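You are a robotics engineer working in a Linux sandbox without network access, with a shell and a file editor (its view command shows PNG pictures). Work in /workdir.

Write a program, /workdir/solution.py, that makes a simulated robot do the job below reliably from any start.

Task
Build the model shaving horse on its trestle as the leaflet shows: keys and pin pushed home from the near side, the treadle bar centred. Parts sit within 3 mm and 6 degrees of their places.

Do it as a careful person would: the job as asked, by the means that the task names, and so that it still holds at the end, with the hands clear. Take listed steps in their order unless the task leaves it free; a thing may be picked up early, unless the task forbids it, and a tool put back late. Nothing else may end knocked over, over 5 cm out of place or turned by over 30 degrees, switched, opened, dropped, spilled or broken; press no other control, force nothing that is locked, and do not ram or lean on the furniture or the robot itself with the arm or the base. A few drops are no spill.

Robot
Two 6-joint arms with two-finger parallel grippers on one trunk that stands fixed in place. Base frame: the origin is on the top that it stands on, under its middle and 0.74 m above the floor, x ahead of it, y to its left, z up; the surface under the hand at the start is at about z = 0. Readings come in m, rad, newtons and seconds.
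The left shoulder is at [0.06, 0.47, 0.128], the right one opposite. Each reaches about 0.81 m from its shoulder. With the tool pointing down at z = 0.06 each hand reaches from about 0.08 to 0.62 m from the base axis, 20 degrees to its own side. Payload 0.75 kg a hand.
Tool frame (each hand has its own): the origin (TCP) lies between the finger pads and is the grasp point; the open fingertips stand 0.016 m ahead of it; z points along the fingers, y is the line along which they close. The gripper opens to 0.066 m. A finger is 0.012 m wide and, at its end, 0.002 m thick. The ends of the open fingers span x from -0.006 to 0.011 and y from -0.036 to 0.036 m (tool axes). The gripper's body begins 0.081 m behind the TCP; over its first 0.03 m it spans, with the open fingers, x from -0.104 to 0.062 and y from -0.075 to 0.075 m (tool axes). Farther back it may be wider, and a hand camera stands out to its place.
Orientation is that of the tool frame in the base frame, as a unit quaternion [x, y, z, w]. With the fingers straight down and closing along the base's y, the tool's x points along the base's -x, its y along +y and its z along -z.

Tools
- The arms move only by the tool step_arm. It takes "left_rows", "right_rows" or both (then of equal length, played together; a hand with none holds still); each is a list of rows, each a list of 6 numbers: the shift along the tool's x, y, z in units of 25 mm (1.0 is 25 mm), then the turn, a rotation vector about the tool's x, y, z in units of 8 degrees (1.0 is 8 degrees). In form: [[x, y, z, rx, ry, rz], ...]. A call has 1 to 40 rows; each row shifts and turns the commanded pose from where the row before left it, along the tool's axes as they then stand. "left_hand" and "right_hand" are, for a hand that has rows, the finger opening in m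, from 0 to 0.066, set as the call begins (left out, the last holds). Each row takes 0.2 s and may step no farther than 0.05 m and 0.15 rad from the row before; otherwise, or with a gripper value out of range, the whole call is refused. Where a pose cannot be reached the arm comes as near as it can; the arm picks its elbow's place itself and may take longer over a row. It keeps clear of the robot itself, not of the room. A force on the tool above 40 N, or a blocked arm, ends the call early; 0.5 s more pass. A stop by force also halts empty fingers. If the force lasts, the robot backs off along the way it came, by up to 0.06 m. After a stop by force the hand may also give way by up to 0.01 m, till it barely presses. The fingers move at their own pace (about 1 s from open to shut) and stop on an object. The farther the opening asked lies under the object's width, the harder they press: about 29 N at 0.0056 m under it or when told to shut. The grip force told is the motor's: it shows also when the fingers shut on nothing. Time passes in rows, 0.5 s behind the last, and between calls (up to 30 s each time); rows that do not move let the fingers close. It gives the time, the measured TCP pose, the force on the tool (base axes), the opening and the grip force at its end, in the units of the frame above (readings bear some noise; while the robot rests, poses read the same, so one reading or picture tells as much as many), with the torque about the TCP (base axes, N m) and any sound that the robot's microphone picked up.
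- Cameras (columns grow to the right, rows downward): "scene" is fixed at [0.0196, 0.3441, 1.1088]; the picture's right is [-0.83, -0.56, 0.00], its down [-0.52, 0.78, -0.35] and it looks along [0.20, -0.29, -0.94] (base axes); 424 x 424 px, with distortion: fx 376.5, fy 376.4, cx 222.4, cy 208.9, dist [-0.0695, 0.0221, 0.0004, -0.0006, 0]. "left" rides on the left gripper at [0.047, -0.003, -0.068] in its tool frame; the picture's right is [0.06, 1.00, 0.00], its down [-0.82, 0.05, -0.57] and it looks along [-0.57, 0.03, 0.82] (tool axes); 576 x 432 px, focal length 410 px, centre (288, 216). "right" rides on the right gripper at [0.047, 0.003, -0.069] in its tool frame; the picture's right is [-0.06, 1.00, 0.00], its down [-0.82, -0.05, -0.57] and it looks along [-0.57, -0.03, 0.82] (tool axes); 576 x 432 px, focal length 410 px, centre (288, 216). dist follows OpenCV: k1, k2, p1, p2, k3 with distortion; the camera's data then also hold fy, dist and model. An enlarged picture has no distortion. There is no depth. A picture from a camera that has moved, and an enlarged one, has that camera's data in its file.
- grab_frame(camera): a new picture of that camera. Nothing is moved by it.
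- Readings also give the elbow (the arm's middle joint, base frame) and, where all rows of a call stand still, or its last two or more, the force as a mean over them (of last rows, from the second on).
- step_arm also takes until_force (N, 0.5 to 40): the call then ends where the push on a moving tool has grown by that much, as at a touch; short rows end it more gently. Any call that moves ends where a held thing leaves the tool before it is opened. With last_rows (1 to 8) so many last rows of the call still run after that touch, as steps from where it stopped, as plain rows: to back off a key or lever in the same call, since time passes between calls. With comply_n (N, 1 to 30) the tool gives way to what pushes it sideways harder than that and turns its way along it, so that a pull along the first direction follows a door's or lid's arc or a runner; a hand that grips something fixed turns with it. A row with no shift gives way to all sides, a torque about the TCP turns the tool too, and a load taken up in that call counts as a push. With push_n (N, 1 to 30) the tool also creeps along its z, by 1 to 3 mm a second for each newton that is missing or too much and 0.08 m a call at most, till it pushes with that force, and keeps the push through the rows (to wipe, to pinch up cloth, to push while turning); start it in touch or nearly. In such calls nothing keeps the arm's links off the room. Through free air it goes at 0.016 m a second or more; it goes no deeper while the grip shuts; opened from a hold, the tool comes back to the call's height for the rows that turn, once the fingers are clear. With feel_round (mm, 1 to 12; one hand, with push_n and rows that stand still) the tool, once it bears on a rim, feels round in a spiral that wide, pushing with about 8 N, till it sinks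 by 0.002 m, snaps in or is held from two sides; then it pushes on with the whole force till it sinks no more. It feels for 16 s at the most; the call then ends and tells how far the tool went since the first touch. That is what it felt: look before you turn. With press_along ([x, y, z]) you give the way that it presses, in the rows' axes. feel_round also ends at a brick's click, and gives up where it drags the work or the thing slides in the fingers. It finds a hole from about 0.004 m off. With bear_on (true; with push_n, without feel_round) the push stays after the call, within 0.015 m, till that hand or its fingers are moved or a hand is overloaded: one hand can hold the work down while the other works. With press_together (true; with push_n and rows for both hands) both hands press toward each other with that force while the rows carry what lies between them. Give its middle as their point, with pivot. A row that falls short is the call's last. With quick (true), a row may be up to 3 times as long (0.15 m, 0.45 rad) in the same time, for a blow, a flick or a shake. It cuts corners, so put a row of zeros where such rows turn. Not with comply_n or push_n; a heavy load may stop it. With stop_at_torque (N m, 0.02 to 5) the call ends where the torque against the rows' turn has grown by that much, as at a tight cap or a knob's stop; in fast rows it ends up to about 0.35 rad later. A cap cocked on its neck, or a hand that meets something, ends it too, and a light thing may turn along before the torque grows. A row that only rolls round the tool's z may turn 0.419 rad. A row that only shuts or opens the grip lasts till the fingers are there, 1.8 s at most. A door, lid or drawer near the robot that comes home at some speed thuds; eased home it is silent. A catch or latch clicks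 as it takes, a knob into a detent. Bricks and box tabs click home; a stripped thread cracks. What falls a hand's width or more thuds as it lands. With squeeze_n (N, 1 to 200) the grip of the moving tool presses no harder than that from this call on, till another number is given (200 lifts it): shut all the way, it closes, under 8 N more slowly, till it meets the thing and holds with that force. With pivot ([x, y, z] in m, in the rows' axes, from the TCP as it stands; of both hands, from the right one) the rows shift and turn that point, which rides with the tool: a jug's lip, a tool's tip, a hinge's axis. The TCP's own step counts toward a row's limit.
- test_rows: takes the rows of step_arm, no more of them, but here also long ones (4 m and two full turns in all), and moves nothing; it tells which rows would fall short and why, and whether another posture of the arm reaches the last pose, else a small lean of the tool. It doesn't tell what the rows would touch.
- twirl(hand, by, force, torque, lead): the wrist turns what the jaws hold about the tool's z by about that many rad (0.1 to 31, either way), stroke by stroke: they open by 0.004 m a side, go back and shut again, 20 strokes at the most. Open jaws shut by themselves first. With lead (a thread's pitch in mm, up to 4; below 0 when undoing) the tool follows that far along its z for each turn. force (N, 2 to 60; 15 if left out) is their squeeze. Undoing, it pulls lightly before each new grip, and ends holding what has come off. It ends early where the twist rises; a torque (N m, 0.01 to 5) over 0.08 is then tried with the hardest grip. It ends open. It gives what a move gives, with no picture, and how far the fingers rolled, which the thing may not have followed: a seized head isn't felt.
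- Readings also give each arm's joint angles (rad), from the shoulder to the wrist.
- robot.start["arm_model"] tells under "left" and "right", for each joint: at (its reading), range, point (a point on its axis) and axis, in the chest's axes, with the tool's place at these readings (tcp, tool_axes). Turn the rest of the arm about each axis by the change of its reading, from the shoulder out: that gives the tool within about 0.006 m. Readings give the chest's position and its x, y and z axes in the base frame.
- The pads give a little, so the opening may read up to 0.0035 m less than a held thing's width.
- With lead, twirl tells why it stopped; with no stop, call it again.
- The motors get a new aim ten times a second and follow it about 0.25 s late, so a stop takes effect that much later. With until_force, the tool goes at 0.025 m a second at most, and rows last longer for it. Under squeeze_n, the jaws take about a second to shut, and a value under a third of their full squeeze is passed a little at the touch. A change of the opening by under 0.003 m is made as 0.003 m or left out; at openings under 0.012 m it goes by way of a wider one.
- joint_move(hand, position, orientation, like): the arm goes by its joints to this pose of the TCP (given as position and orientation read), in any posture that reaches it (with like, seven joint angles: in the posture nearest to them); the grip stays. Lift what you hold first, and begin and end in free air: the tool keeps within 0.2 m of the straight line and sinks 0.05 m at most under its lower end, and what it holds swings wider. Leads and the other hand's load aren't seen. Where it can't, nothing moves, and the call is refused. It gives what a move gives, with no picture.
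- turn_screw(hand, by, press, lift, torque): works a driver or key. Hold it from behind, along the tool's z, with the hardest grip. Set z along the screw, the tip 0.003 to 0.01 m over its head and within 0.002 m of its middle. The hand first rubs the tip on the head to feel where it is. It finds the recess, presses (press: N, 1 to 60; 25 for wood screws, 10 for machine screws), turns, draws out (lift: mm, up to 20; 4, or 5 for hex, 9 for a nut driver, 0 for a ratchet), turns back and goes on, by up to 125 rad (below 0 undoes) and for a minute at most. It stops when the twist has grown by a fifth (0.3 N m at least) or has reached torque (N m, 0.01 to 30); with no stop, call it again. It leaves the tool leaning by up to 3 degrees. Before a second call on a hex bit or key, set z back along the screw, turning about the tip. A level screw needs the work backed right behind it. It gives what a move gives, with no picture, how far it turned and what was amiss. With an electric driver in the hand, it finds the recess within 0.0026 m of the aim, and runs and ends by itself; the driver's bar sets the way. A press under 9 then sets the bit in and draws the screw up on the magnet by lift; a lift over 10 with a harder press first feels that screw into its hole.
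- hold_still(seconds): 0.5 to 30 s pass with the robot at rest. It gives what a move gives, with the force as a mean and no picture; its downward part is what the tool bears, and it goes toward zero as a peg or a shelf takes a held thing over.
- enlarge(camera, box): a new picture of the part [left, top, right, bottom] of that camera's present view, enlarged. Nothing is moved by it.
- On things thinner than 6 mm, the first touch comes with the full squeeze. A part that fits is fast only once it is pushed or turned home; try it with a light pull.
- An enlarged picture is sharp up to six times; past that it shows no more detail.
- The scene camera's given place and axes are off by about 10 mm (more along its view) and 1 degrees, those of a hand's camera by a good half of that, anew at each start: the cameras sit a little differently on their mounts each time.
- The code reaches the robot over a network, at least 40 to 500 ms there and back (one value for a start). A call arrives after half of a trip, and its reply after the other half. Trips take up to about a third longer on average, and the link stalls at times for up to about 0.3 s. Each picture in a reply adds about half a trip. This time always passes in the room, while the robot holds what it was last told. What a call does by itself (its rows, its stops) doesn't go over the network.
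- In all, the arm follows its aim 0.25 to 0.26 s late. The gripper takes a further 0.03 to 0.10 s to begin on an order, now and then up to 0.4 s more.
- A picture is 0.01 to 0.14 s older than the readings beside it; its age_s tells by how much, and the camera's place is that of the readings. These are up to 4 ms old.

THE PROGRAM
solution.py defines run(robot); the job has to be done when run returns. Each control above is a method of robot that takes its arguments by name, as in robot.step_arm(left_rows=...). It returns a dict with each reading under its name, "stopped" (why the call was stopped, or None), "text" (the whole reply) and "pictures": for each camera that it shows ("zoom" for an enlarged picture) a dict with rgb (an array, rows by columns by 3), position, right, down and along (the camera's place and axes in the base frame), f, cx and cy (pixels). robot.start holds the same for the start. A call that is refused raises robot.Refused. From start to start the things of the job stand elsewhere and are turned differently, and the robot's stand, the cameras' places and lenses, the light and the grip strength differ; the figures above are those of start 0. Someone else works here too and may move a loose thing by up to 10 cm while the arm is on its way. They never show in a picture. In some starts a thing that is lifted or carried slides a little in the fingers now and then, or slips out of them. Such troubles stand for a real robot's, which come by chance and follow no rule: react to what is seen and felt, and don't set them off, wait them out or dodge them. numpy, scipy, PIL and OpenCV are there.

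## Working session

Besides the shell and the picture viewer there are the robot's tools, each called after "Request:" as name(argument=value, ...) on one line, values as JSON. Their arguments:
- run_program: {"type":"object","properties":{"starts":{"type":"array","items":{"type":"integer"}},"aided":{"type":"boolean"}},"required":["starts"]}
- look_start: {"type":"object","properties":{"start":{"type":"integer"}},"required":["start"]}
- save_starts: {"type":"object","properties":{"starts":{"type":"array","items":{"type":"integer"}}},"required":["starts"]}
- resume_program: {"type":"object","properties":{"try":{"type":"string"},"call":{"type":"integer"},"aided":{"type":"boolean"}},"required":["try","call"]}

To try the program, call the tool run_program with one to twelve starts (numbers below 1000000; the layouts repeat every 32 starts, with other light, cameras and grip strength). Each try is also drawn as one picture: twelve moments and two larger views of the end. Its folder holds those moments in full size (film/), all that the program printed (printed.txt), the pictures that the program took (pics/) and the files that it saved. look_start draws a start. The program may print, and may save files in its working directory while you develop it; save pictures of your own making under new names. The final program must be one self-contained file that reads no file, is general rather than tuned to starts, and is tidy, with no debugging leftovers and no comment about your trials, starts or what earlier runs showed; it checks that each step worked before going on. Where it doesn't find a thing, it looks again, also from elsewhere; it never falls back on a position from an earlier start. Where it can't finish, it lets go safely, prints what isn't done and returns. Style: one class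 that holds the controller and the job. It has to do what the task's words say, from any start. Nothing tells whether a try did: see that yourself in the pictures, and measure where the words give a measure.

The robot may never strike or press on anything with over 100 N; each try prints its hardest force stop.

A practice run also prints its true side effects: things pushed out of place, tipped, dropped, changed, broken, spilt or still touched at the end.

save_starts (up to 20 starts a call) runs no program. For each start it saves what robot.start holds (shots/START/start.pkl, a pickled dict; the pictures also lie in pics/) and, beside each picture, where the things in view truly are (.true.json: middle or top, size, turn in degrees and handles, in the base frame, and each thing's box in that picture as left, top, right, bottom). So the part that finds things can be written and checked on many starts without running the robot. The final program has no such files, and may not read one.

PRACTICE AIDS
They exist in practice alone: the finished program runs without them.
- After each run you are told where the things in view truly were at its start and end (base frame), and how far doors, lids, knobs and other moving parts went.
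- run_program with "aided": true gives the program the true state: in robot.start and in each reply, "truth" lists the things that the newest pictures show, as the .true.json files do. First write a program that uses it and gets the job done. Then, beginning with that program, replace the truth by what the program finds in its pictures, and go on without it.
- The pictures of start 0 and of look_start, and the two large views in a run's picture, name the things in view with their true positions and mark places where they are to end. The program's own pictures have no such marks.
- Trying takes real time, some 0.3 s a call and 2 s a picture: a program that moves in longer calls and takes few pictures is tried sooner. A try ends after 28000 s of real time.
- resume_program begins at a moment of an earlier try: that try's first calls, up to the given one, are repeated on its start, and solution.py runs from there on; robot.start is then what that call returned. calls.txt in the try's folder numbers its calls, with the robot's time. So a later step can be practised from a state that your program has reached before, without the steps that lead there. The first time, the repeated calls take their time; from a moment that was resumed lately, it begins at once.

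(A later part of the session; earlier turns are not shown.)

```bash
cd /workdir && cat src/c_vision.py && cat src/b_models.py
```

```text
# ---------------------------------------------------------------- pictures

def lens_of(picture):
    return dict(focal=picture['f'], centre=np.array([picture['cx'], picture['cy']]) - 0.5,
                size=np.array(np.shape(picture['rgb'])[1::-1]))


def make_view(picture):
    """A hand camera's picture, with the camera's pose as given."""
    rgb = np.asarray(picture['rgb'])
    axes = Rotation.from_matrix(np.c_[picture['right'], picture['down'], picture['along']]).as_matrix()
    return Record(rgb=rgb, tone=cv2.GaussianBlur(np.sqrt(rgb.astype(np.float32) + 8), (0, 0), 0.7), **lens_of(picture),
                  frame=pose(picture['position'], axes), blockers=[], balls=None, freedoms=())


def project(view, points):
    """Pixels and depths of points."""
    local = (points - view.frame[:3, 3]) @ view.frame[:3, :3]
    depth = np.maximum(local[..., 2], 0.005)
    return local[..., :2] / depth[..., None] * view.focal + view.centre, depth


def point_at(view, pixels, height):
    """Where the rays of pixels meet the level plane at a height."""
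    rays = (pixels - view.centre) / view.focal @ view.frame[:3, :2].T + view.frame[:3, 2]
    return view.frame[:3, 3] + rays * (height - view.frame[2, 3]) / np.minimum(rays[..., 2:], -0.05)


def in_picture(view, pixels, margin=3):
    return np.all((pixels >= margin) & (pixels < view.size - 1 - margin), axis=-1)


def lookup(image, pixels):
    pixels = pixels.astype(np.float32)
    return cv2.remap(image, pixels[..., 0], pixels[..., 1], cv2.INTER_LINEAR, borderMode=cv2.BORDER_REPLICATE)


def in_sight(eye, points, centres, radii):
    """Which points no ball hides from the eye."""
    lengths = np.linalg.norm(points - eye, axis=1)[:, None]
    along = unit(points - eye) @ (centres - eye).T
    nearest = np.clip(along, 0, lengths)
    return np.all(np.sum((centres - eye) ** 2, 1) - 2 * along * nearest + nearest ** 2 > radii ** 2, 1)


def visible_edges(view, model, frame, others=(), pitch=4.0):
    """Samples of the edges that a model shows in a view, with their normals in the picture."""
    eye = view.frame[:3, 3]
    sight = place(inverse(frame), eye) - model.points
    facing = np.einsum('nkj,nj->nk', model.normals, sight) > 0
    outline = facing[:, 0] != facing[:, 1]
    density = np.linalg.norm(np.cross(model.tangents, sight), axis=1) / np.sum(sight ** 2, 1)
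    index = np.flatnonzero((outline | (facing.all(1) & model.sharp))
                           & (model.rank < density * view.focal * model.spacing / pitch))
    points = place(frame, model.points[index])
    pixels, depth = project(view, points)
    keep = in_picture(view, pixels) & (depth > 0.03)
    for other, other_frame in [(model, frame), *others, *view.blockers]:
        keep[keep] = thickness(other, other_frame, eye, points[keep]) < 0.3 * MM
    if view.balls:
        keep[keep] = in_sight(eye, points[keep], *view.balls)
    index, points, pixels = index[keep], points[keep], pixels[keep]
    along = unit(project(view, points + model.tangents[index] @ frame[:3, :3].T * 0.1 * MM)[0] - pixels)
    return Record(local=model.points[index], pixels=pixels, across=np.c_[-along[:, 1], along[:, 0]],
                  weight=np.where(outline[index], 1.0, 0.5))


def edge_peaks(view, edges, reach, count=4):
    """Offsets and strengths of the strongest picture edges across each sample."""
    steps = np.arange(-reach - 2, reach + 3)
    line = edges.pixels[:, None] + edges.across[:, None] * steps[:, None]
    along = edges.across[:, None, ::-1] * [1.5, -1.5]
    profile = sum(lookup(view.tone, line + side * along) for side in (-1, 0, 1)) / 3
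    slope = np.linalg.norm(profile[:, 2:] - profile[:, :-2], axis=2)
    before, here, after = slope[:, :-2], slope[:, 1:-1], slope[:, 2:]
    strength = np.where((here >= before) & (here > after), here, 0)
    offset = steps[2:-2] + np.clip(0.5 * (before - after) / np.minimum(before - 2 * here + after, -1e-6), -0.5, 0.5)
    best = np.argsort(-strength, 1)[:, :count]
    strength = np.maximum(np.take_along_axis(strength, best, 1) - 0.12, 0)
    return np.take_along_axis(offset, best, 1), strength ** 2 / (strength ** 2 + 0.35 ** 2)


def mouth_excess(view, face):
    """By how much, in width and height together, a key hole's mouth in the middle of a face is larger than the hole."""
    excess = 0.0
    for across, along, size in ((X, Z, KEY_HOLE[0]), (Z, X, KEY_HOLE[1])):
        steps = np.arange(-size / 2 - 2.6, size / 2 + 2.6, 0.1)
        points = (steps[:, None, None] * across + np.linspace(-3, 3, 40)[:, None] * along) * MM
        profile = lookup(view.tone, project(view, place(face, points))[0]).mean(1)
        slope = np.linalg.norm(profile[4:] - profile[:-4], axis=1)
        edges = steps[3:-3][(slope[1:-1] > 0.25) & (slope[1:-1] >= np.maximum(slope[:-2], slope[2:]))]
        excess += edges.max(initial=size / 2) - edges.min(initial=-size / 2) - size
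    return excess * MM


def edge_shifts(view, frame, edges):
    """Where samples are, how far each has moved across its edge, and how a shift moves it further."""
    points = place(frame, edges.local)
    pixels, depth = project(view, points)
    slant = np.sum(edges.across * (pixels - view.centre), 1) / view.focal
    pull = np.c_[edges.across, -slant] @ view.frame[:3, :3].T * (view.focal / depth)[:, None]
    return points, np.sum((pixels - edges.pixels) * edges.across, 1), pull


def freedom(centre, shift, angle, axes=np.eye(3)):
    """A way in which poses may be off: spreads of shifts along, and of turns about, axes through a centre."""
    return Record(centre=np.array(centre), basis=block_diag(axes * shift, axes * angle), guess=np.zeros(6))


def moved(frame, freedom, amounts):
    """A pose moved within a freedom by so many of its spreads."""
    twist = freedom.basis @ amounts
    return pose(freedom.centre + twist[:3], turn(twist[3:])) @ shifted(frame, -freedom.centre)


def body(model, frame, *freedoms):
    return Record(model=model, frame=frame, freedoms=freedoms)


def changed(record, **fields):
    return Record(**{**vars(record), **fields})


def fit(views, bodies, others=(), reach=10, start=None):
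    """Move bodies and cameras, within their freedoms, till the bodies' edges lie on the pictures' edges.

    Gives the bodies' poses, the moved views, each freedom's covariance, and for each view and body
    how many edge samples are in sight and how many of them found an edge.
    """
    freedoms = list({id(each): each for item in [*views, *bodies] for each in item.freedoms}.values())
    slots = {id(each): slice(6 * k, 6 * k + 6) for k, each in enumerate(freedoms)}
    amounts, spread = np.concatenate([each.guess for each in freedoms]) if start is None else start, reach / 2

    def now(item):
        frame = item.frame
        for each in reversed(item.freedoms):
            frame = moved(frame, each, amounts[slots[id(each)]])
        return frame

    while True:
        last, pairs = spread < 1.0, []
        hits, totals = np.zeros((2, len(views), len(bodies)))
        solids = [(item.model, now(item)) for item in bodies]
        for (v, view), k in itertools.product(enumerate(views), range(len(bodies))):
            view = changed(view, frame=now(view))
            edges = visible_edges(view, *solids[k], [*others, *solids[:k], *solids[k + 1:]])
            if len(edges.local):
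                pairs.append((v, k, edges) + edge_peaks(view, edges, int(2 * spread) + 2))
        for _ in range(5):
            information, push = np.eye(len(amounts)), -amounts
            cameras, frames = [changed(view, frame=now(view)) for view in views], [now(item) for item in bodies]
            for v, k, edges, offsets, strengths in pairs:
                points, shifts, pull = edge_shifts(cameras[v], frames[k], edges)
                rows = np.zeros((len(points), len(amounts)))
                for sign, item in ((1, bodies[k]), (-1, views[v])):
                    for each in item.freedoms:
                        rows[:, slots[id(each)]] += sign * np.c_[pull, np.cross(points - each.centre, pull)] @ each.basis
                misses = offsets - shifts[:, None]
                likely = strengths * np.exp(-0.5 * (misses / spread) ** 2)
                likely *= edges.weight[:, None] / (likely.sum(1, keepdims=True) + 0.25) * 0.3 / spread ** 2
                information += rows.T @ (rows * likely.sum(1)[:, None])
                push = push + rows.T @ np.sum(likely * misses, 1)
                hits[v, k] = edges.weight @ np.max(strengths * np.exp(-0.5 * (misses / 1.2) ** 2), 1)
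                totals[v, k] = edges.weight.sum()
            amounts = amounts + np.linalg.solve(information, push)
            spread = max(0.8, spread * 0.87)
        if last:
            covariance = inverse(information)
            share = hits.sum() / max(totals.sum(), 5)
            return Record(frames=[now(item) for item in bodies], views=[changed(view, frame=now(view)) for view in views],
                          covariances=[each.basis @ covariance[slots[id(each)], slots[id(each)]] @ each.basis.T
                                       for each in freedoms],
                          amounts=amounts, hits=hits, shares=hits.sum(0) / np.maximum(totals.sum(0), 5), share=share,
                          merit=hits.sum() * share - 0.25 * amounts @ amounts)


def best_fit(views, bodies, others=(), reach=10, tries=1, enough=1.0):
    """The best of several fits that begin at poses strewn within the freedoms, or the first that is good enough."""
    random, best = np.random.default_rng(1), fit(views, bodies, others, reach)
    for attempt in range(1, tries):
        if best.share >= enough:
            break
        start = best.amounts * (attempt % 2) + random.uniform(0.2, 1.2) * random.normal(size=len(best.amounts))
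        best = max(best, fit(views, bodies, others, reach, start), key=lambda result: result.merit)
    return best


# ---------------------------------------------------------------- the kit

KEY_HOLE = (8.6, 12)


@functools.lru_cache(16)
def fingers(gap):
    """Both fingers at an opening, in the tool frame, with the middle of their ends on its z."""
    half = gap / MM / 2
    return solid(*[loft([(-45, rectangle(40.6, 19.5, -0.9, side * (half + 12.8))),
                         (16, rectangle(10, 1.4, 0, side * (half + 0.7)))], 'dark') for side in (-1, 1)])


def tenon(low, high, key_height, stuff):
    """A tenon with a bevelled top and the hole for its key."""
    shaft = rectangle(17.9, 14)
    return (loft([(low, shaft), (high - 2, shaft), (high, rectangle(14.2, 14))], stuff),
            bore(rectangle(*KEY_HOLE, 0, key_height), -7, 7, 0.9))


def kind(name, *pieces, lies=(), same=(), alike=(), mark=None, tip=(0, 0, 0), grips=(), holds=(), floor=0.0, **options):
    """A kind of thing.

    lies: turns that lay it down in the ways it can rest; same: turns that leave it unchanged;
    alike: turns that nearly do; mark: a point, and an axis to view it along, that tells those apart;
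    tip: the point that meets its hole or peg; grips: point, closing axis, width and cost of each place to take it;
    holds and floor: the names of the things that may rest on it, and at what height.
    """
    model = solid(*pieces, **options)
    rests = []
    for lying in lies or [np.eye(4)]:
        corners = place(lying, model.corners)
        rests.append(shifted(lying, -np.r_[place(lying, model.middle)[:2], corners[:, 2].min()]))
    return Record(name=name, model=model, stuff=pieces[0].stuff, rests=rests, same=np.array([np.eye(4), *same]),
                  alike=[np.eye(4), *alike], mark=mark, tip=np.multiply(tip, MM), grips=grips, holds=holds, floor=floor * MM,
                  balls=covering_balls(model) if grips else None)


UPRIGHT, HALF_TURN = np.eye(4), turned(Z, 180)
ROLLS = turned(Y, np.arange(15, 360, 15))
ON_A_SIDE = [turned(Y, 90), turned(X, 90)]
KEY_SLOPE = turned(X, -5)

TRESTLE = kind(
    'trestle', prism(rectangle(409, 129.5), 1, 16.7, 'walnut'),
    *[loft([(16.7, circle(11.6, a * 184.7, b * 44.7)), (85.5, circle(14.2, a * 161.3, b * 17.2))], 'maple')
      for a in (-1, 1) for b in (-1, 1)],
    prism(rectangle(376, 48.2, -2.6), 85.5, 106.8, 'maple'),
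    *[prism(rectangle(length, 14.5, x), 85.5, 106.8) for x, length in ((-155, 18.6), (-95, 18.6), (-27.8, 42))],
    *[prism(circle(7.7, x), 106.8, 128.2, 'walnut', (0, 1.4)) for x in (116, 144)], alike=[HALF_TURN], spacing=1.0 * MM)
LEAFLET = kind('leaflet', loft([(0, rectangle(420, 193)), (265, rectangle(420, 3, 0, 56))], 'paper'),
               spacing=2.0 * MM, steps=8)
BLOCK = kind('slotted block', prism(rectangle(180, 70), 0, 24, 'walnut', (0, 1.5)),
             *[prism(rectangle(length, 15.5, x), 8, 24) for x, length in ((-60, 19.5), (0, 19.5), (60, 27.5))],
             alike=[HALF_TURN], holds=['lever'], floor=8, spacing=1.0 * MM)
PIN_REST = kind('pin rest', *[prism(rectangle(200, 8, 0, y), 0, 12, 'maple') for y in (-16, 16)],
                *[prism(rectangle(8, 24, x), 0, 8, 'maple') for x in (-94, 94)],
                holds=['pin', 'treadle bar', 'key'], floor=11, spacing=1.0 * MM)
RISER = kind(
    'riser', prism(rectangle(17.9, 14.1), 0, 16, 'cherry'), prism(rectangle(29.9, 41.9), 16, 45.6, 'cherry'),
    *tenon(45.6, 90, 71.4, 'cherry'), lies=[UPRIGHT, *ON_A_SIDE], alike=[HALF_TURN], mark=((0, 0, 71.4), Y),
    grips=[((0, 0, 78), Y, 14, 0), ((0, 0, 78), X, 18, 0), ((0, 0, 35), X, 30, 0.1), ((0, 0, 35), Y, 42, 0.1)])
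BRIDGE = kind(
    'bridge', prism(rectangle(219.4, 43.6), 0.5, 19.7, 'maple'),
    *[prism(rectangle(length, 14.4, x), 0.5, 19.7) for x, length in ((-85, 18.5), (-25, 18.5), (35, 31))],
    bore(circle(8.4, 35, 10), -21.8, -7.2, 1.4), bore(circle(8.4, 35, 10), 7.2, 21.8),
    lies=[UPRIGHT, turned(X, 90)], alike=[HALF_TURN], tip=(-55, 0, 0),
    grips=[((-45, 0, 10), Y, 44, 0), ((-20, 0, 10), Y, 44, 0.8), ((0, 0, 10), Y, 44, 1.5)])
LEVER = kind(
    'lever', loft([(0, rectangle(15.5, 14)), (4, rectangle(25.3, 14)), (149, rectangle(25.3, 14))], 'maple'),
    *tenon(149, 195, 176.3, 'maple'), bore(circle(8.4, 0, 128), -7, 7, 1.4), bore(circle(9.3, 0, 25.2), -7, 7, 1.4),
    lies=[UPRIGHT, *ON_A_SIDE], alike=[HALF_TURN], mark=((0, 0, 176.3), Y),
    grips=[((0, 0, 172), Y, 14, 0), ((0, 0, 172), X, 18, 0.2)])
HEAD = kind(
    'head', prism(np.array([(33, 14), (17, 24), (-33, 24), (-33, -24), (17, -24), (33, -14)]), 0, 22, 'walnut', (2, 2)),
    prism(rectangle(18.6, 14.4, -13.2), 0, 22), alike=[HALF_TURN], tip=(-13, 0, 0), grips=[((-4, 0, 11), Y, 48, 0)])
SEAT = kind('seat', prism(superellipse(58, 92), 0, 14, 'cherry', (2, 2)),
            *[prism(circle(8.4, x), 0, 14) for x in (-14, 14)], same=[HALF_TURN], grips=[((0, 0, 7), X, 58, 0)])
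PAD = kind('pad', prism(superellipse(54, 84), 0, 15, 'leather', (3.5, 3.5)),
           same=[HALF_TURN], grips=[((0, 0, 7.5), X, 54, 0)])
KEY = kind('key', loft([(-28, rectangle(7.9, 14.6)), (28, rectangle(7.9, 4.8))], 'walnut', 'y'),
           lies=[KEY_SLOPE, turned(Y, 90)], same=[turned(Y, 180)], alike=[HALF_TURN @ turned(X, 10)],
           mark=((0, 0, 0), X), tip=(0, 28, 0),
           grips=[((0, -22, 0), X, 8, 0), ((0, -14, 0), X, 8, 0.5), ((0, -20, 0), Z, 13, 0.8)])
PIN = kind('pin', prism(circle(14), -36.5, -19.5, 'brass', (1.6, 0), 'y'),
           loft([(-19.5, circle(7.9)), (30.2, circle(7.9)), (36.5, circle(3.4))], 'brass', 'y'),
           same=ROLLS, alike=[HALF_TURN], tip=(0, 36, 0), grips=[((0, -30, 0), X, 14, 0), ((0, -8, 0), X, 8, 0.5)])
BAR = kind('treadle bar', prism(circle(8.9), -60, 60, 'walnut', (1.5, 1.5), 'y'),
           same=[*ROLLS, HALF_TURN, *(HALF_TURN @ ROLLS)], grips=[((0, y, 0), X, 9, 0) for y in (-54, -20, 20, 54)])
KIT = (TRESTLE, LEAFLET, BRIDGE, BLOCK, PIN_REST, LEVER, SEAT, HEAD, PAD, RISER, RISER, BAR, PIN, KEY, KEY, KEY)


def step(kind, on, seat, way, gate, borne, watched, home, rise=0.0, pauses=(), play=(0.4, 0.3, 0.3, 0.4, 0.4, 0.4)):
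    """A step of the leaflet: a part goes to its seat on an earlier step's part (0 is the trestle), along a way.

    Depths are distances from the seat. The part meets its hole at the gate, stays up by itself from the depth borne
    on, is looked at where its tip is at the depth watched, is in its place from the depth home on, and may be taken
    anew at the pauses. It enters higher by the rise, and sits with a play in mm and degrees.
    """
    return Record(kind=kind, on=on, seat=seat, way=way, level=way[2] == 0, gate=gate * MM, borne=borne * MM,
                  watched=watched * MM, home=home * MM, rise=rise * MM, ends=np.multiply([0, *pauses], MM),
                  play=np.multiply(play, np.repeat([MM, DEG], 3)))


def key_step(on, height, rise):
    return step(KEY, on, at(0, 1, height) @ KEY_SLOPE, Y, 36, 16, 36, 1.8, rise, play=(0.4, 1.5, 0.5, 1, 2, 1.5))


# Till the first key holds its tail down, the bridge hangs forward and tilts the risers with it.
LEAFLET_STEPS = (
    *[step(RISER, 0, at(x, 0, 90.8), -Z, 16, 8, 25, 2.8, play=(0.7, 0.3, 0.4, 0.4, 1.2, 0.5)) for x in (-155, -95)],
    step(BRIDGE, 0, at(-70, 0, 136.4), -Z, 44.2, 34, 25, 7, play=(1.2, 0.4, 0.7, 0.6, 1.8, 0.4)),
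    key_step(1, 70.3, 5), key_step(2, 70.3, 3.5),
    step(LEVER, 0, at(-34.6, 0, 18.2), -Z, 138, 120, 114, 2.8, play=(1.5, 0.3, 0.7, 0.3, 1.2, 0.6)),
    step(PIN, 3, at(35, -3.6, 10), Y, 54.7, 30, 55, 2, pauses=(12, 26), play=(0.3, 1, 0.3, 0.5, 0, 0.5)),
    step(BAR, 6, at(0, 0, 25.2), Y, 67, 46, 7, 1.8, pauses=(10, 20, 31, 41), play=(0.3, 1.5, 0.4, 2, 0, 2)),
    step(HEAD, 6, at(13.2, 0, 149), -Z, 46, 36, 30, 2.8, play=(0.4, 0.3, 0.4, 0.7, 1, 1)), key_step(6, 175.3, 3.5),
    step(SEAT, 0, at(130, 0, 106.8), -Z, 21.5, 14, 15, 2.2), step(PAD, 0, at(130, 0, 120.8), -Z, 7.5, 4, 8, 2.2))
```

```bash
cd /workdir && cat src/f_class.py && cat dev/hook.py && cat lg ov tr mk.sh
```

```text
# ---------------------------------------------------------------- the controller and the job

class HorseBuilder:
    """Drives both arms, keeps track of where everything is, and builds the model."""

    def __init__(self, robot):
        self.robot = robot
        self.random = np.random.default_rng(0)
        self.arms = [self.new_arm(name, side) for name, side in zip(HANDS, (-1, 1))]
        self.things = [Record(kind=each, frame=None, state='loose', failures=0, pinches=0) for each in KIT]
        self.trestle = self.things[0]
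        self.trestle.state = 'built'
        self.parts = [self.trestle] + [None] * len(LEAFLET_STEPS)
        self.walls = np.array([0.62, 0.555])
        self.unexplored = [box((0.2, -2, 0), (2, 2, 0.2)), box((-1, -0.33, 0), (2, 0.33, 0.2)),
                           box((0.49, -2, 0), (2, 0.2, 0.27))]
        self.take_readings(robot.start, True)

    @property
    def built(self):
        return [part for part in self.parts if part and part.state == 'built']

    # ------------------------------------------------------------ moving

    def new_arm(self, name, side):
        drawn = Record(side=side, base=pose((0.06, -side * 0.47, 0.128)), offsets=np.zeros(6), flange=np.eye(4))
        arm = Record(name=name, side=side, drawn=drawn, chain=changed(drawn, flange=at(x=3.3)), fix=np.eye(4),
                     load=None, way=np.ones(6), slack=np.zeros((2, 6)))
        arm.mount = inverse(read_tool(self.robot.start, name) @ arm.chain.flange) @ make_view(
            self.robot.start['pictures'][name]).frame
        return arm

    def take_readings(self, reply, reset):
        for arm in self.arms:
            tool, joints = read_tool(reply, arm.name), np.array(reply[f'{arm.name}_joint angles'])[JOINT_SLOTS]
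            rates, miss = tool_rates(arm.drawn, joints)[:3], tool[:3, 3] - tool_at(arm.drawn, joints)[:3, 3]
            arm.joints = joints + rates.T @ np.linalg.solve(rates @ rates.T + 0.04 * np.eye(3), miss)
            arm.gap, arm.reading = reply[f'{arm.name}_finger_gap'], list(reply[f'{arm.name}_joint angles'])
            if reset:
                arm.command, arm.aim = tool, arm.joints

    @staticmethod
    def tool(arm):
        """Where an arm's tool truly is, as far as is known."""
        return arm.fix @ tool_at(arm.chain, arm.joints)

    @staticmethod
    def posture(arm, tool):
        return joints_for(arm.chain, inverse(arm.fix) @ tool)

    def other(self, arm):
        return self.arms[arm is self.arms[0]]

    @staticmethod
    def lag(arm, joints):
        """By how much friction and weight leave each joint off its command, the way that it last moved."""
        reach = np.linalg.norm(place(inverse(arm.drawn.base) @ tool_at(arm.drawn, joints), -0.08 * Z)[:2])
        return np.where(arm.way < 0, *arm.slack + [[0.003, 0.012 + 0.06 * reach, 0.015, 0.003, 0.003, 0.003],
                                                   [-0.003, 0.002, -0.004, -0.003, -0.003, -0.003]])

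    @staticmethod
    def learn_lag(arm, start):
        """Take what an arm in free air lacks of its aim, coming from a posture, as a lesson about its joints' friction."""
        miss = np.clip(arm.joints - arm.aim, -0.02, 0.02)
        telling = ((arm.joints - start) * arm.way > 0.0015) | (miss * arm.way < 0)
        miss *= np.clip(np.abs(miss) / 0.006, 0.5, 0.9) * telling
        arm.slack = np.clip(arm.slack + miss * [arm.way < 0, arm.way > 0], -0.03, 0.03)
        arm.aim = arm.aim + miss

    def follow(self, arm, postures, opening=None, rest=2, **options):
        """Lead an arm through postures, one to a row, allowing for its joints' friction; gives why it stopped."""
        rows = []
        for joints in postures:
            change = joints - arm.aim
            arm.way = np.where(np.abs(change) > 1e-4, np.sign(change), arm.way)
            arm.aim = joints
            twist = twist_between(arm.command, tool_at(arm.drawn, joints - self.lag(arm, joints)))
            count = int(max(np.linalg.norm(twist[:3]) / 0.049, np.linalg.norm(twist[3:]) / 0.147)) + 1
            for _ in range(count):
                back = arm.command[:3, :3].T
                rows.append(np.r_[back @ twist[:3] / 0.025, back @ twist[3:] / (8 * DEG)] / count)
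                arm.command = nudged(arm.command, twist / count)
        rows += [np.zeros(6)] * rest
        if opening is not None:
            options[f'{arm.name}_hand'] = float(np.clip(opening, 0, WIDE_OPEN))
        for batch in np.array_split(rows, (len(rows) + 39) // 40):
            reply = self.robot.step_arm(**{f'{arm.name}_rows': batch.tolist()}, **options)
            self.take_readings(reply, bool(reply['stopped']))
            if reply['stopped']:
                return reply['stopped']
            if 'out of reach' in reply['text']:
                self.renew_command(arm)
                return 'out of reach'
        return None

    def glide(self, arm, tool, pace=0.008):
        """Move a tool straight to a pose, by what it lacks of it; tells whether nothing stopped it."""
        start = self.tool(arm)
        twist = twist_between(start, tool)
        count = int(max(np.linalg.norm(twist[:3]) / pace, np.linalg.norm(twist[3:]) / 0.04)) + 1
        changes = self.posture(arm, np.array([nudged(start, twist * (k + 1) / count) for k in range(count)])) - arm.joints
        if not np.abs(changes).max() < 1.5:
            return False
        changes[:, (np.abs(changes).max(0) < 0.0015) & (changes[-1] * arm.way < 0)] = 0
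        return not self.follow(arm, arm.joints + np.clip(arm.aim - arm.joints, -0.004, 0.004) + changes)

    def approach(self, arm, tool, way, free=True):
        """Back off a little and come to a pose along a way, so that the joints' friction acts the same each time."""
        goal = self.posture(arm, tool)
        run = goal - self.posture(arm, shifted(tool, -5 * MM * way))
        if not np.abs(np.r_[run, goal - arm.joints]).max() < 0.5:
            return False
        run = np.sign(np.where(np.abs(run) > 0.001, run, arm.way)) * np.maximum(np.abs(run), RUN_UP)
        for postures in (line_of(arm.joints, goal - run, 0.02), goal - run * np.linspace(0.75, 0, 4)[:, None]):
            start = arm.joints
            if self.follow(arm, postures):
                return False
            if free:
                self.learn_lag(arm, start)
        return True

    def settle(self, arm, tool, way, within=1.2 * MM):
        """Come to a pose in free air along a way, and again if the joints' friction leaves too much over."""
        for _ in range(4):
            if not self.approach(arm, tool, way):
                return False
            if gap_between(self.tool(arm), tool)[0] < within:
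                break
        return True

    def wiggle(self, arm, tool, way, radius):
        """Press toward a pose while circling about it, so that a part finds its way past a rim."""
        shares = np.linspace(0, 1, 25)
        offsets = spin(way, 6 * np.pi * shares) @ unit(np.cross(way, X + Y + Z)) * radius * np.sin(np.pi * shares)[:, None]
        postures = self.posture(arm, shifted(tool, offsets))
        return np.abs(postures - arm.joints).max() < 0.5 and not self.follow(arm, postures)

    def relax(self, arm):
        """Stop pressing on whatever holds an arm up."""
        arm.aim = arm.joints
        self.follow(arm, [arm.joints])

    def set_fingers(self, arm, opening):
        self.follow(arm, [], opening, 7)

    def squeeze(self, arm):
        """Shut the fingers, gently till they touch and then firmly; tells whether nothing stopped them."""
        stopped = self.follow(arm, [], 0.0, 9, squeeze_n=7)
        return not (self.follow(arm, [], None if stopped else 0.0, 3, squeeze_n=200) or stopped)

    def renew_command(self, arm):
        """Command an arm to where it is, so that its command, which drifts with each row, is known again."""
        arm.aim, command = arm.joints, tool_at(arm.drawn, arm.joints - self.lag(arm, arm.joints))
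        try:
            reply = self.robot.joint_move(hand=arm.name, position=command[:3, 3].tolist(), like=arm.reading,
                                          orientation=Rotation.from_matrix(command[:3, :3]).as_quat().tolist())
        except self.robot.Refused:
            return
        arm.command = command
        self.take_readings(reply, bool(reply['stopped']))

    def standing(self, without=()):
        """The things whose places are known and that are not in a hand."""
        return [thing for thing in self.things
                if thing.frame is not None and thing.state != 'held' and not any(thing is t for t in without)]

    def obstacles(self, without=()):
        """Boxes for the room, the robot's fixed parts and the things that stand about."""
        front, left = self.walls
        boxes = [box((-2, -2, -1), (2, 2, -1.5 * MM)), box((front, -2, 0), (2, 2, 2)), box((-2, left, 0), (2, 2, 2)),
                 box((-0.02, -0.02, 0), (0.02, 0.02, 1)), box((-0.05, -0.05, 0), (0.05, 0.05, 0.07)),
                 box((0.35, -2, 0), (2, -0.62, 0.3)), box((-1, -2, 0), (2, -0.6, 0.06)), *self.unexplored]
        for base in (arm.drawn.base for arm in self.arms):
            boxes += [box(-0.108 * Z, -0.108 * Z, base, 0.119), box(-0.1 * Z, -0.013 * Z, base, 0.065),
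                      box((-0.2, -0.06, -0.128), (0, 0.06, -0.045), base)]
        return boxes + [box(*ends, thing.frame) for thing in self.standing(without) for ends in thing.kind.model.bounds]

    @staticmethod
    def tool_balls(arm):
        """Balls that cover a hand and what it holds, in the tool's frame."""
        balls = [HAND_BALLS, finger_balls(arm.gap)]
        if arm.load:
            balls.append(np.c_[place(arm.grip, arm.load.kind.balls[:, :3]), arm.load.kind.balls[:, 3]])
        return np.concatenate(balls)

    def balls(self, arm, joints=None):
        return arm_balls(arm.chain, arm.joints if joints is None else joints, self.tool_balls(arm))

    def travel(self, arm, goal, opening=None):
        """Take an arm to a posture through free air; tells whether it got there."""
        boxes, balls, beside = self.obstacles(), self.tool_balls(arm), self.balls(self.other(arm))
        if opening is not None:
            balls = np.r_[balls, finger_balls(opening)]
        ends = np.array([arm.joints, goal])
        if joint_room(goal) < -0.01:
            return False
        if opening is None and np.abs(goal - arm.joints).max() < 0.04:
            return True
        rooms = free_room(arm.chain, ends, balls, boxes, beside)

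        def is_free(postures):
            nearness = np.abs(postures[:, None] - ends).max(-1)
            wanted = np.minimum(0.025, (rooms - 0.003 + 0.06 * nearness).min(1))
            return (free_room(arm.chain, postures, balls, boxes, beside) > wanted) & (wrist_radius(postures) > 0.1)

        path = find_path(arm.joints, goal, is_free, self.random)
        if path is None:
            return False
        arm.slack, arm.fix = arm.slack / 2, np.eye(4)
        self.renew_command(arm)
        if self.follow(arm, np.concatenate([line_of(a, b, 0.08) for a, b in zip([arm.joints] + path, path)]), opening):
            return False
        self.learn_lag(arm, ([ends[0]] + path)[-2])
        return True

    def park(self, arm):
        return self.travel(arm, joints_for(arm.chain, pose((0.33, -arm.side * 0.38, 0.33), hand_axes(arm.side * 20 * DEG, 25 * DEG))))

    # ------------------------------------------------------------ looking

    def look(self, arm, point=None, radius=None):
        """A view from an arm's camera, enlarged to a ball round a point if one is given."""
        camera = self.tool(arm) @ arm.mount
        if point is None:
            picture = self.robot.grab_frame(camera=arm.name)['pictures'][arm.name]
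        else:
            whole = Record(frame=camera, **lens_of(self.robot.start['pictures'][arm.name]))
            pixel, depth = project(whole, point)
            half = np.clip(radius / depth * whole.focal / whole.size[1], 1 / 12, 0.5) * whole.size
            pixel = np.clip(pixel, half, whole.size - half)
            picture = self.robot.enlarge(camera=arm.name, box=[int(v) for v in (*(pixel - half), *(pixel + half))])
            picture = picture['pictures']['zoom']
        return self.placed(changed(make_view(picture), arm=arm, arms=[changed(each) for each in self.arms]))

    def placed(self, view):
        """A view with its camera and both hands where the arms' models put them when it was taken."""
        then = [changed(each, chain=arm.chain) for each, arm in zip(view.arms, self.arms)]
        own, other = then if view.arm is self.arms[0] else then[::-1]
        return changed(view, frame=self.tool(own) @ view.arm.mount, joints=own.joints,
                       blockers=[(fingers(each.gap), self.tool(each)) for each in then],
                       balls=arm_balls(other.chain, other.joints, HAND_BALLS))

    def viewpoints(self, arm, point, grid, beside, glances=np.eye(4)):
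        """Which of the rows of heading, dip, distance and roll let an arm's camera face a point, but for some glances.

        Gives their numbers, the camera's poses and the postures.
        """
        axes = spin(Z, grid[:, 0]) @ spin(Y, grid[:, 1]) @ spin(X, grid[:, 3])
        cameras = pose(point - axes[:, :, 0] * grid[:, 2:3], axes @ np.c_[Y, Z, X] @ spin(X, -5 * DEG))[:, None] @ glances
        postures = joints_for(arm.chain, cameras @ inverse(arm.mount))
        keep = (joint_room(postures) > 0.03) & (wrist_radius(postures) > 0.11)
        keep[keep] = free_room(arm.chain, postures[keep], self.tool_balls(arm), self.obstacles(), beside) > 0.025
        return np.nonzero(keep)[0], cameras[keep], postures[keep]

    def watch(self, arm, point, dip, distance, swings=(0.0,), roll=0.0, subject=None):
        """Point an arm's camera at a point, as nearly in one of the wished ways as there is room for.

        Swings are headings, counted from the arm's own toward the point. Only the subject may stand in the way.
        """
        offsets = np.array(list(itertools.product(np.arange(-60, 61, 20) * DEG, np.arange(-30, 31, 10) * DEG,
                                                  distance * np.array([0, -0.15, 0.15, 0.35]), np.arange(-150, 181, 30) * DEG)))
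        grid = np.concatenate([offsets + [self.heading(arm, point) + swing, dip, distance, roll] for swing in swings])
        numbers, cameras, postures = self.viewpoints(arm, point, grid, self.balls(self.other(arm)))
        costs = np.abs(offsets[numbers % len(offsets)]) @ [0.4, 1, 1 / distance, 0.12]
        for model, frame in self.solids([subject]) if subject else ():
            costs += thickness(model, frame, point, cameras[:, :3, 3]) > 0
        return any(self.travel(arm, postures[k]) for k in np.argsort(costs)[:3])

    @staticmethod
    def heading(arm, point):
        return np.arctan2(*(point - arm.drawn.base[:3, 3])[1::-1])
"""Dev harness: logs, saves overlays and checkpoints around the real solution code."""
import sys,os,io,glob,time,pickle,traceback
import numpy as np
def install(G,opts):
    B=G['HorseBuilder']; cv2=G['cv2']; MM=.001; DEG=np.pi/180
    np.set_printoptions(precision=1,suppress=True,linewidth=200)
    S=type('S',(),dict(n=opts.get('n0',0),t0=time.time(),depth=0,log=None,truth=[],k=0,last=None,views=0))
    def P(*a):
        if S.log is None: S.log=open('log.txt','w')
        print(f'[{S.n} {time.time()-S.t0:.0f}s]'+' '*S.depth,*a,file=S.log); S.log.flush()
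    class Spy:
        def __init__(s,r): s._r=r; s.start=r.start; s.Refused=r.Refused
        def __getattr__(s,n):
            def f(**k):
                if time.time()-S.t0>opts.get('tmax',2400) or os.path.exists('/tmp/kill'): raise KeyboardInterrupt
                try: r=getattr(s._r,n)(**k); S.n+=1
                except s.Refused as e: S.n+=1; P('REFUSED',n,str(e)[:200]); raise
                if r.get('truth'): S.truth=r['truth']
                if r.get('stopped'): P('STOP',r['stopped'])
                for l in r.get('text','').split('\n'):
                    if any(w in l for w in('reach','leant','sound','heard','microphone')): P('TEXT',l[:220])
                return r
            return f
    def overlay(view,items,others=()):
        im=view.rgb.copy()
        for i,(m,f) in enumerate(items):
            e=G['visible_edges'](view,m,f,[x for j,x in enumerate(items) if j!=i]+list(others),pitch=3)
            q=np.round(e.pixels).astype(int); im[q[:,1],q[:,0]]=(0,255,255) if i==len(items)-1 else (255,0,255)
        return im
    bf=G['best_fit']
    def best_fit(views,bodies,others=(),*a,**k):
        r=bf(views,bodies,others,*a,**k); S.last=r; S.args=(views,bodies,others); return r
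    G['best_fit']=best_fit
    def shot(name):
        r=S.last; views,bodies,others=S.args; os.makedirs('ov',exist_ok=True); S.k+=1
        ims=[overlay(v,[(b.model,f) for b,f in zip(bodies,r.frames)],others) for v in r.views]
        h=max(i.shape[0] for i in ims); ims=[np.pad(i,((0,h-i.shape[0]),(0,0),(0,0))) for i in ims]
        cv2.imwrite(f'ov/{S.k:03d}_{name}.jpg',np.concatenate(ims,1)[...,::-1],[1,92]); return f'#{S.k}'
    me=G['mouth_excess']
    def mouth(view,face):
        r=me(view,face); P(f'MOUTH {r/MM:.2f} eye {view.frame[:3,3]} face {face[:3,3]}',shot('mouth'))
        pickle.dump(dict(rgb=view.rgb,frame=view.frame,focal=view.focal,centre=view.centre,size=view.size,face=face,truth=S.truth),open(f'mouth{S.n}.pkl','wb')); return r
    G['mouth_excess']=mouth
    def fshot(s,t,vs):
        o=s.solids([t]); r=G['fit'](vs,[G['body'](t.kind.model,t.frame,G['freedom'](t.frame[:3,3],1e-5,1e-5))],o,2)
        S.last=r; S.args=(vs,[G['body'](t.kind.model,t.frame)],o); return shot('dep')+f' sh {r.share:.2f} hits {r.hits[:,0].round()}'
    def tw(a,b): t=G['twist_between'](a,b); return f'{t[:3]/MM}{t[3:]/DEG}'
    def brief(x):
        if hasattr(x,'drawn'): return x.name[0].upper()
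        if hasattr(x,'state'): return f'{x.kind.name}:{x.state}'+('' if x.frame is None else f'@{x.frame[:3,3]*100}')
        if isinstance(x,(int,float,str,np.floating)): return f'{x:.4g}' if not isinstance(x,str) else x
        return ''
    def wrap(name,after=None,enter=False):
        f=getattr(B,name)
        def g(self,*a,**k):
            if enter: P('>',name,*[b for b in map(brief,a) if b])
            pre={x.name:(self.tool(x),getattr(x,'grip',None)) for x in self.arms}
            S.depth+=enter; t=time.time()
            try: r=f(self,*a,**k)
            finally: S.depth-=enter
            m=after(self,r,pre,*a) if after else ''
            if m is not None: P('<' if enter else '-',name,r if isinstance(r,(bool,np.bool_)) else '',m,f'({time.time()-t:.0f}s)' if time.time()-t>6 else '')
            return r
        setattr(B,name,g)
    for n in('explore','search','inspect','pick','put_down','insert','release','build'): wrap(n,enter=True)
    wrap('check',lambda s,r,p,t,*a:f'{brief(t)} depth {t.depth/MM:.1f}')
    for n in('pinch','examine'): wrap(n,enter=True)
    wrap('find_trestle',lambda s,r,p:f'{shot("tre")} sh {S.last.share:.2f} {s.trestle.frame[:2,3]*100} {G["yaw_of"](s.trestle.frame)/DEG:.1f}')
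    wrap('squeeze',lambda s,r,p,a:f'gap {a.gap/MM:.1f}')
    wrap('find_depth',lambda s,r,p,t,vs:f'{fshot(s,t,vs)} depth {t.depth/MM:.1f}')
    wrap('find',lambda s,r,p,t,v:brief(t))
    wrap('travel',lambda s,r,p,a,*x:None if r else brief(a))
    wrap('watch',lambda s,r,p,a,*x:None if r else brief(a))
    wrap('look_on',lambda s,r,p,a,t,f,ps:'NONE' if r is None else f'spread {r.spread/MM:.2f} eyes '+' '.join(str(((G["tool_at"](s.other(a).chain,q)@s.other(a).mount)[:3,3]-f)*100) for q in r.stands))
    wrap('learn_arms',lambda s,r,p,*a:f'{s.trestle.frame[:2,3]*100} {G["yaw_of"](s.trestle.frame)/DEG:.1f}')
    wrap('find_walls',lambda s,r,p,*a:f'{s.walls*100}')
    wrap('locate',lambda s,r,p,t,v,f:f'{shot("loc")} sh {r.share:.2f} col {r.colour:.2f} m {r.merit:.0f} d {tw(f,r.frames[0])} arm {tw(s.tool(v.arm),r.fix@s.tool(v.arm))}')
    wrap('fit_grip',lambda s,r,p,a,v,*x:None if a.grip is p[a.name][1] and S.last.share>.6 else f'sh {S.last.share:.2f} gap {a.gap*1000:.1f} {tw(p[a.name][1],a.grip)}'+shot("grip"))
    wrap('fit_load',lambda s,r,p,a,v:None if S.last.share>.72 and G['gap_between'](p[a.name][0],s.tool(a))[0]<.001 else f'sh {S.last.share:.2f} {tw(p[a.name][0],s.tool(a))}')
    wrap('fit_camera',lambda s,r,p,v,*x:f'{brief(v.arm)} {shot("cam") if S.last.share<0.6 or opts.get("all") else ""} sh {S.last.share:.2f} {tw(p[v.arm.name][0],s.tool(v.arm))}')
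    wrap('fit_all',lambda s,r,p,t,vs,*a:None if t.state!='held' and r else f'{shot("all")} sh {S.last.share:.2f}/{S.last.shares[-1]:.2f} hits {S.last.hits[:,-1].round()}{S.last.hits[:,:-1].sum(1).round()} arm {tw(p[vs[0].arm.name][0],s.tool(vs[0].arm))}')
    wrap('glide',lambda s,r,p,a,t,*x:f'{brief(a)} by {(t[:3,3]-p[a.name][0][:3,3])/MM} left {tw(s.tool(a),t)}')
    wrap('wiggle',lambda s,r,p,a,t,*x:f'{brief(a)} r {x[1]/MM:.1f} left {tw(s.tool(a),t)}')
    wrap('approach',lambda s,r,p,a,t,*x:f'{brief(a)} left {tw(s.tool(a),t)}')
    def prog(s,r,p,t):
        w=s.on_way(t.stroke,r[0]); K=s.trestle.frame[:3,:3].T
        return f'depth {r[0]/MM:.1f} off {K@(G["place"](t.frame,t.kind.tip)-G["place"](w,t.kind.tip))/MM} ang {K@G["twist_between"](w,t.frame)[3:]/DEG}'
    wrap('progress',prog)
    def plan(s,r,p,t,*a):
        if not np.isfinite(r.cost): return brief(t)+' NONE'
        T=t.frame@r.grip.tools[0]
        return f'{brief(t)} {brief(r.arm)} cost {r.cost:.1f} at {r.grip.tools[0][:3,3]/MM} z {T[:3,2]} w {r.grip.widths[0]/MM:.0f} '+(f'side {r.stroke.side} end {r.stroke.end/MM:.0f}' if r.stroke else 'relay')
    wrap('plan',plan); wrap('plan_onward',plan)
    fo=B.follow; S.moves=[]
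    def follow(self,arm,postures,*a,**k):
        j0=arm.joints; r=fo(self,arm,postures,*a,**k)
        S.moves.append(dict(n=S.n,arm=arm.name,by=sys._getframe(1).f_code.co_name,j0=j0,j=arm.joints,aim=arm.aim,way=arm.way,cmd=arm.aim-self.lag(arm,arm.aim),slack=arm.slack,load=arm.load.kind.name if arm.load else '',depth=getattr(arm.load,'depth',0),stop=r,path=np.array(postures)[-6:]))
        return r
    B.follow=follow
    kinds={k.name:k for k in G['KIT']}
    class Pk(pickle.Pickler):
        def persistent_id(s,o):
            if isinstance(o,G['Record']) and hasattr(o,'rests'): return o.name
    class Un(pickle.Unpickler):
        def persistent_load(s,n): return kinds[n]
    fl=B.find_leaflet
    def find_leaflet(self,views):
        self.robot.hold_still(seconds=0.5); d={k:v for k,v in vars(self).items() if k!='robot'}
        Pk(open('views.pkl','wb')).dump((d,[G['changed'](v,tone=None) for v in views],S.truth)); return fl(self,views)
    B.find_leaflet=find_leaflet
    adv=B.advance
    def advance(self,number):
        step=G['LEAFLET_STEPS'][number-1]
        S.n0=S.n; self.robot.hold_still(seconds=0.5)
        if S.truth: pickle.dump(S.truth,open(f'truth{S.n}.pkl','wb'))
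        Pk(open(f'state{S.n}.pkl','wb')).dump({k:v for k,v in vars(self).items() if k!='robot'}); P('=== checkpoint',S.n,step.kind.name)
        if os.path.exists('/tmp/stop') or number>opts.get('upto',99) or sum(t.failures for t in self.things)>opts.get('fails',5): raise KeyboardInterrupt
        return adv(self,number)
    B.advance=advance
    def run(robot):
        spy=Spy(robot); os.environ['OMP_NUM_THREADS']='1'; cv2.setNumThreads(1)
        try:
            if opts.get('state'):
                e=B.__new__(B); vars(e).update(Un(open(opts['state'],'rb')).load()); e.robot=spy
                pics=Un(open(os.path.dirname(opts['state'])+'/start.pkl','rb')).load(); spy.start=pics
                pickle.dump(pics,open('start.pkl','wb'))
                B.explore=lambda s:True
                for t in e.things: t.pinches=getattr(t,'pinches',0)
                for a in e.arms: a.slack=getattr(a,'slack',np.zeros((2,6)))
                if 'built' in vars(e):
                    old=vars(e).pop('built'); e.trestle.state='built'; e.parts=old+[None]*(13-len(old))
                    for t in old[1:]: t.stroke=G['Record'](side=1,home=0,end=0.0); t.depth=0.0
                for t,st in zip(e.parts[1:],G['LEAFLET_STEPS']):
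                    if t is not None and getattr(t,'stroke',None): t.stroke.step=st
            else:
                pickle.dump(robot.start,open('start.pkl','wb')); e=B(spy)
            if 'main' in opts: opts['main'](e,P,S)
            else: e.run()
        except KeyboardInterrupt: P('stopped')
        except Exception: P(traceback.format_exc()); print('CRASH')
        P('END'); pickle.dump(S.moves,open('moves.pkl','wb'))
    G['run']=run; G['Un']=Un; S.G=G
#!/bin/bash
# lg run from to [pattern]
awk -v a=$2 -v b=$3 '{n=substr($1,2)+0; if(n>=a&&n<=b)print}' /workdir/runs/$1*/log.txt | grep -E "${4:-.}" | sed -E 's/^\[([0-9]+) [0-9]+s\] */\1 /; s/ True//; s/ +/ /g; s/\[ /[/g; s/ \]/]/g; s/- //; s/progress //; s/fit_all/A/; s/hits //' | cut -c1-${W:-130}
#!/bin/bash
# ov run cols n1 n2 ... -> /tmp/m.png
cd /workdir; python3 - "$@" <<'P'
import sys,glob,cv2,numpy as np
run,cols=sys.argv[1],int(sys.argv[2]); ims=[]
for n in sys.argv[3:]:
    side=n[-1] if n[-1] in 'ab' else ''; n=n.rstrip('ab')
    i=cv2.imread(glob.glob(f'runs/{run}*/ov/{int(n):03d}_*')[0])
    if side: i=i[:,:576] if side=='a' else i[:,576:]
    i=np.ascontiguousarray(i); cv2.putText(i,n,(3,16),0,0.55,(0,255,255),2); ims.append(i)
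w=max(i.shape[1] for i in ims); h=max(i.shape[0] for i in ims)
W=np.zeros((h*((len(ims)+cols-1)//cols),w*cols,3),np.uint8)
for k,i in enumerate(ims): W[k//cols*h:k//cols*h+i.shape[0],k%cols*w:k%cols*w+i.shape[1]]=i
cv2.imwrite('/tmp/m.png',W)
P
#!/usr/bin/env python3
import sys,glob,pickle,numpy as np
np.set_printoptions(precision=1,suppress=True)
fs=sorted(glob.glob(f'/workdir/runs/{sys.argv[1]}*/truth*.pkl'),key=lambda f:int(f.split('truth')[-1][:-4]))
for f in fs:
    n=int(f.split('truth')[-1][:-4])
    if len(sys.argv)>2 and not int(sys.argv[2])<=n<=int(sys.argv[3]): continue
    d=pickle.load(open(f,'rb')); d=d['things'] if isinstance(d,dict) else d
    T=[t for t in d if t['name']=='model trestle']
    if not T: continue
    c=np.array(T[0]['centre']); a=np.radians(T[0]['yaw']); R=np.array([[np.cos(a),np.sin(a),0],[-np.sin(a),np.cos(a),0],[0,0,1]]); c[2]=0
    out=[]
    for t in d:
        p=R@(np.array(t['centre'])-c)*1000
        if t is not T[0] and abs(p[0])<200 and abs(p[1])<70: out.append(f"{t['name'].split()[-1]}{p.round()}{(t['yaw']-T[0]['yaw']+180)%360-180:.0f}/{t['tilt']}".replace('. ',' ').replace('.]',']').replace('  ',' '))
    print(n,c[:2]*1000,T[0]['yaw'],*out)
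#!/bin/bash
# mk.sh            -> final solution.py;  mk.sh "opts" -> dev build with hooks
cd /workdir; cat src/*.py > solution.py
if [ $# -gt 0 ]; then printf '\nimport sys; sys.path.insert(0,"/workdir/dev"); import hook; hook.install(globals(),dict(%s))\n' "$1" >> solution.py; fi
timeout 100 python3 -c "exec(open('solution.py').read())"
```

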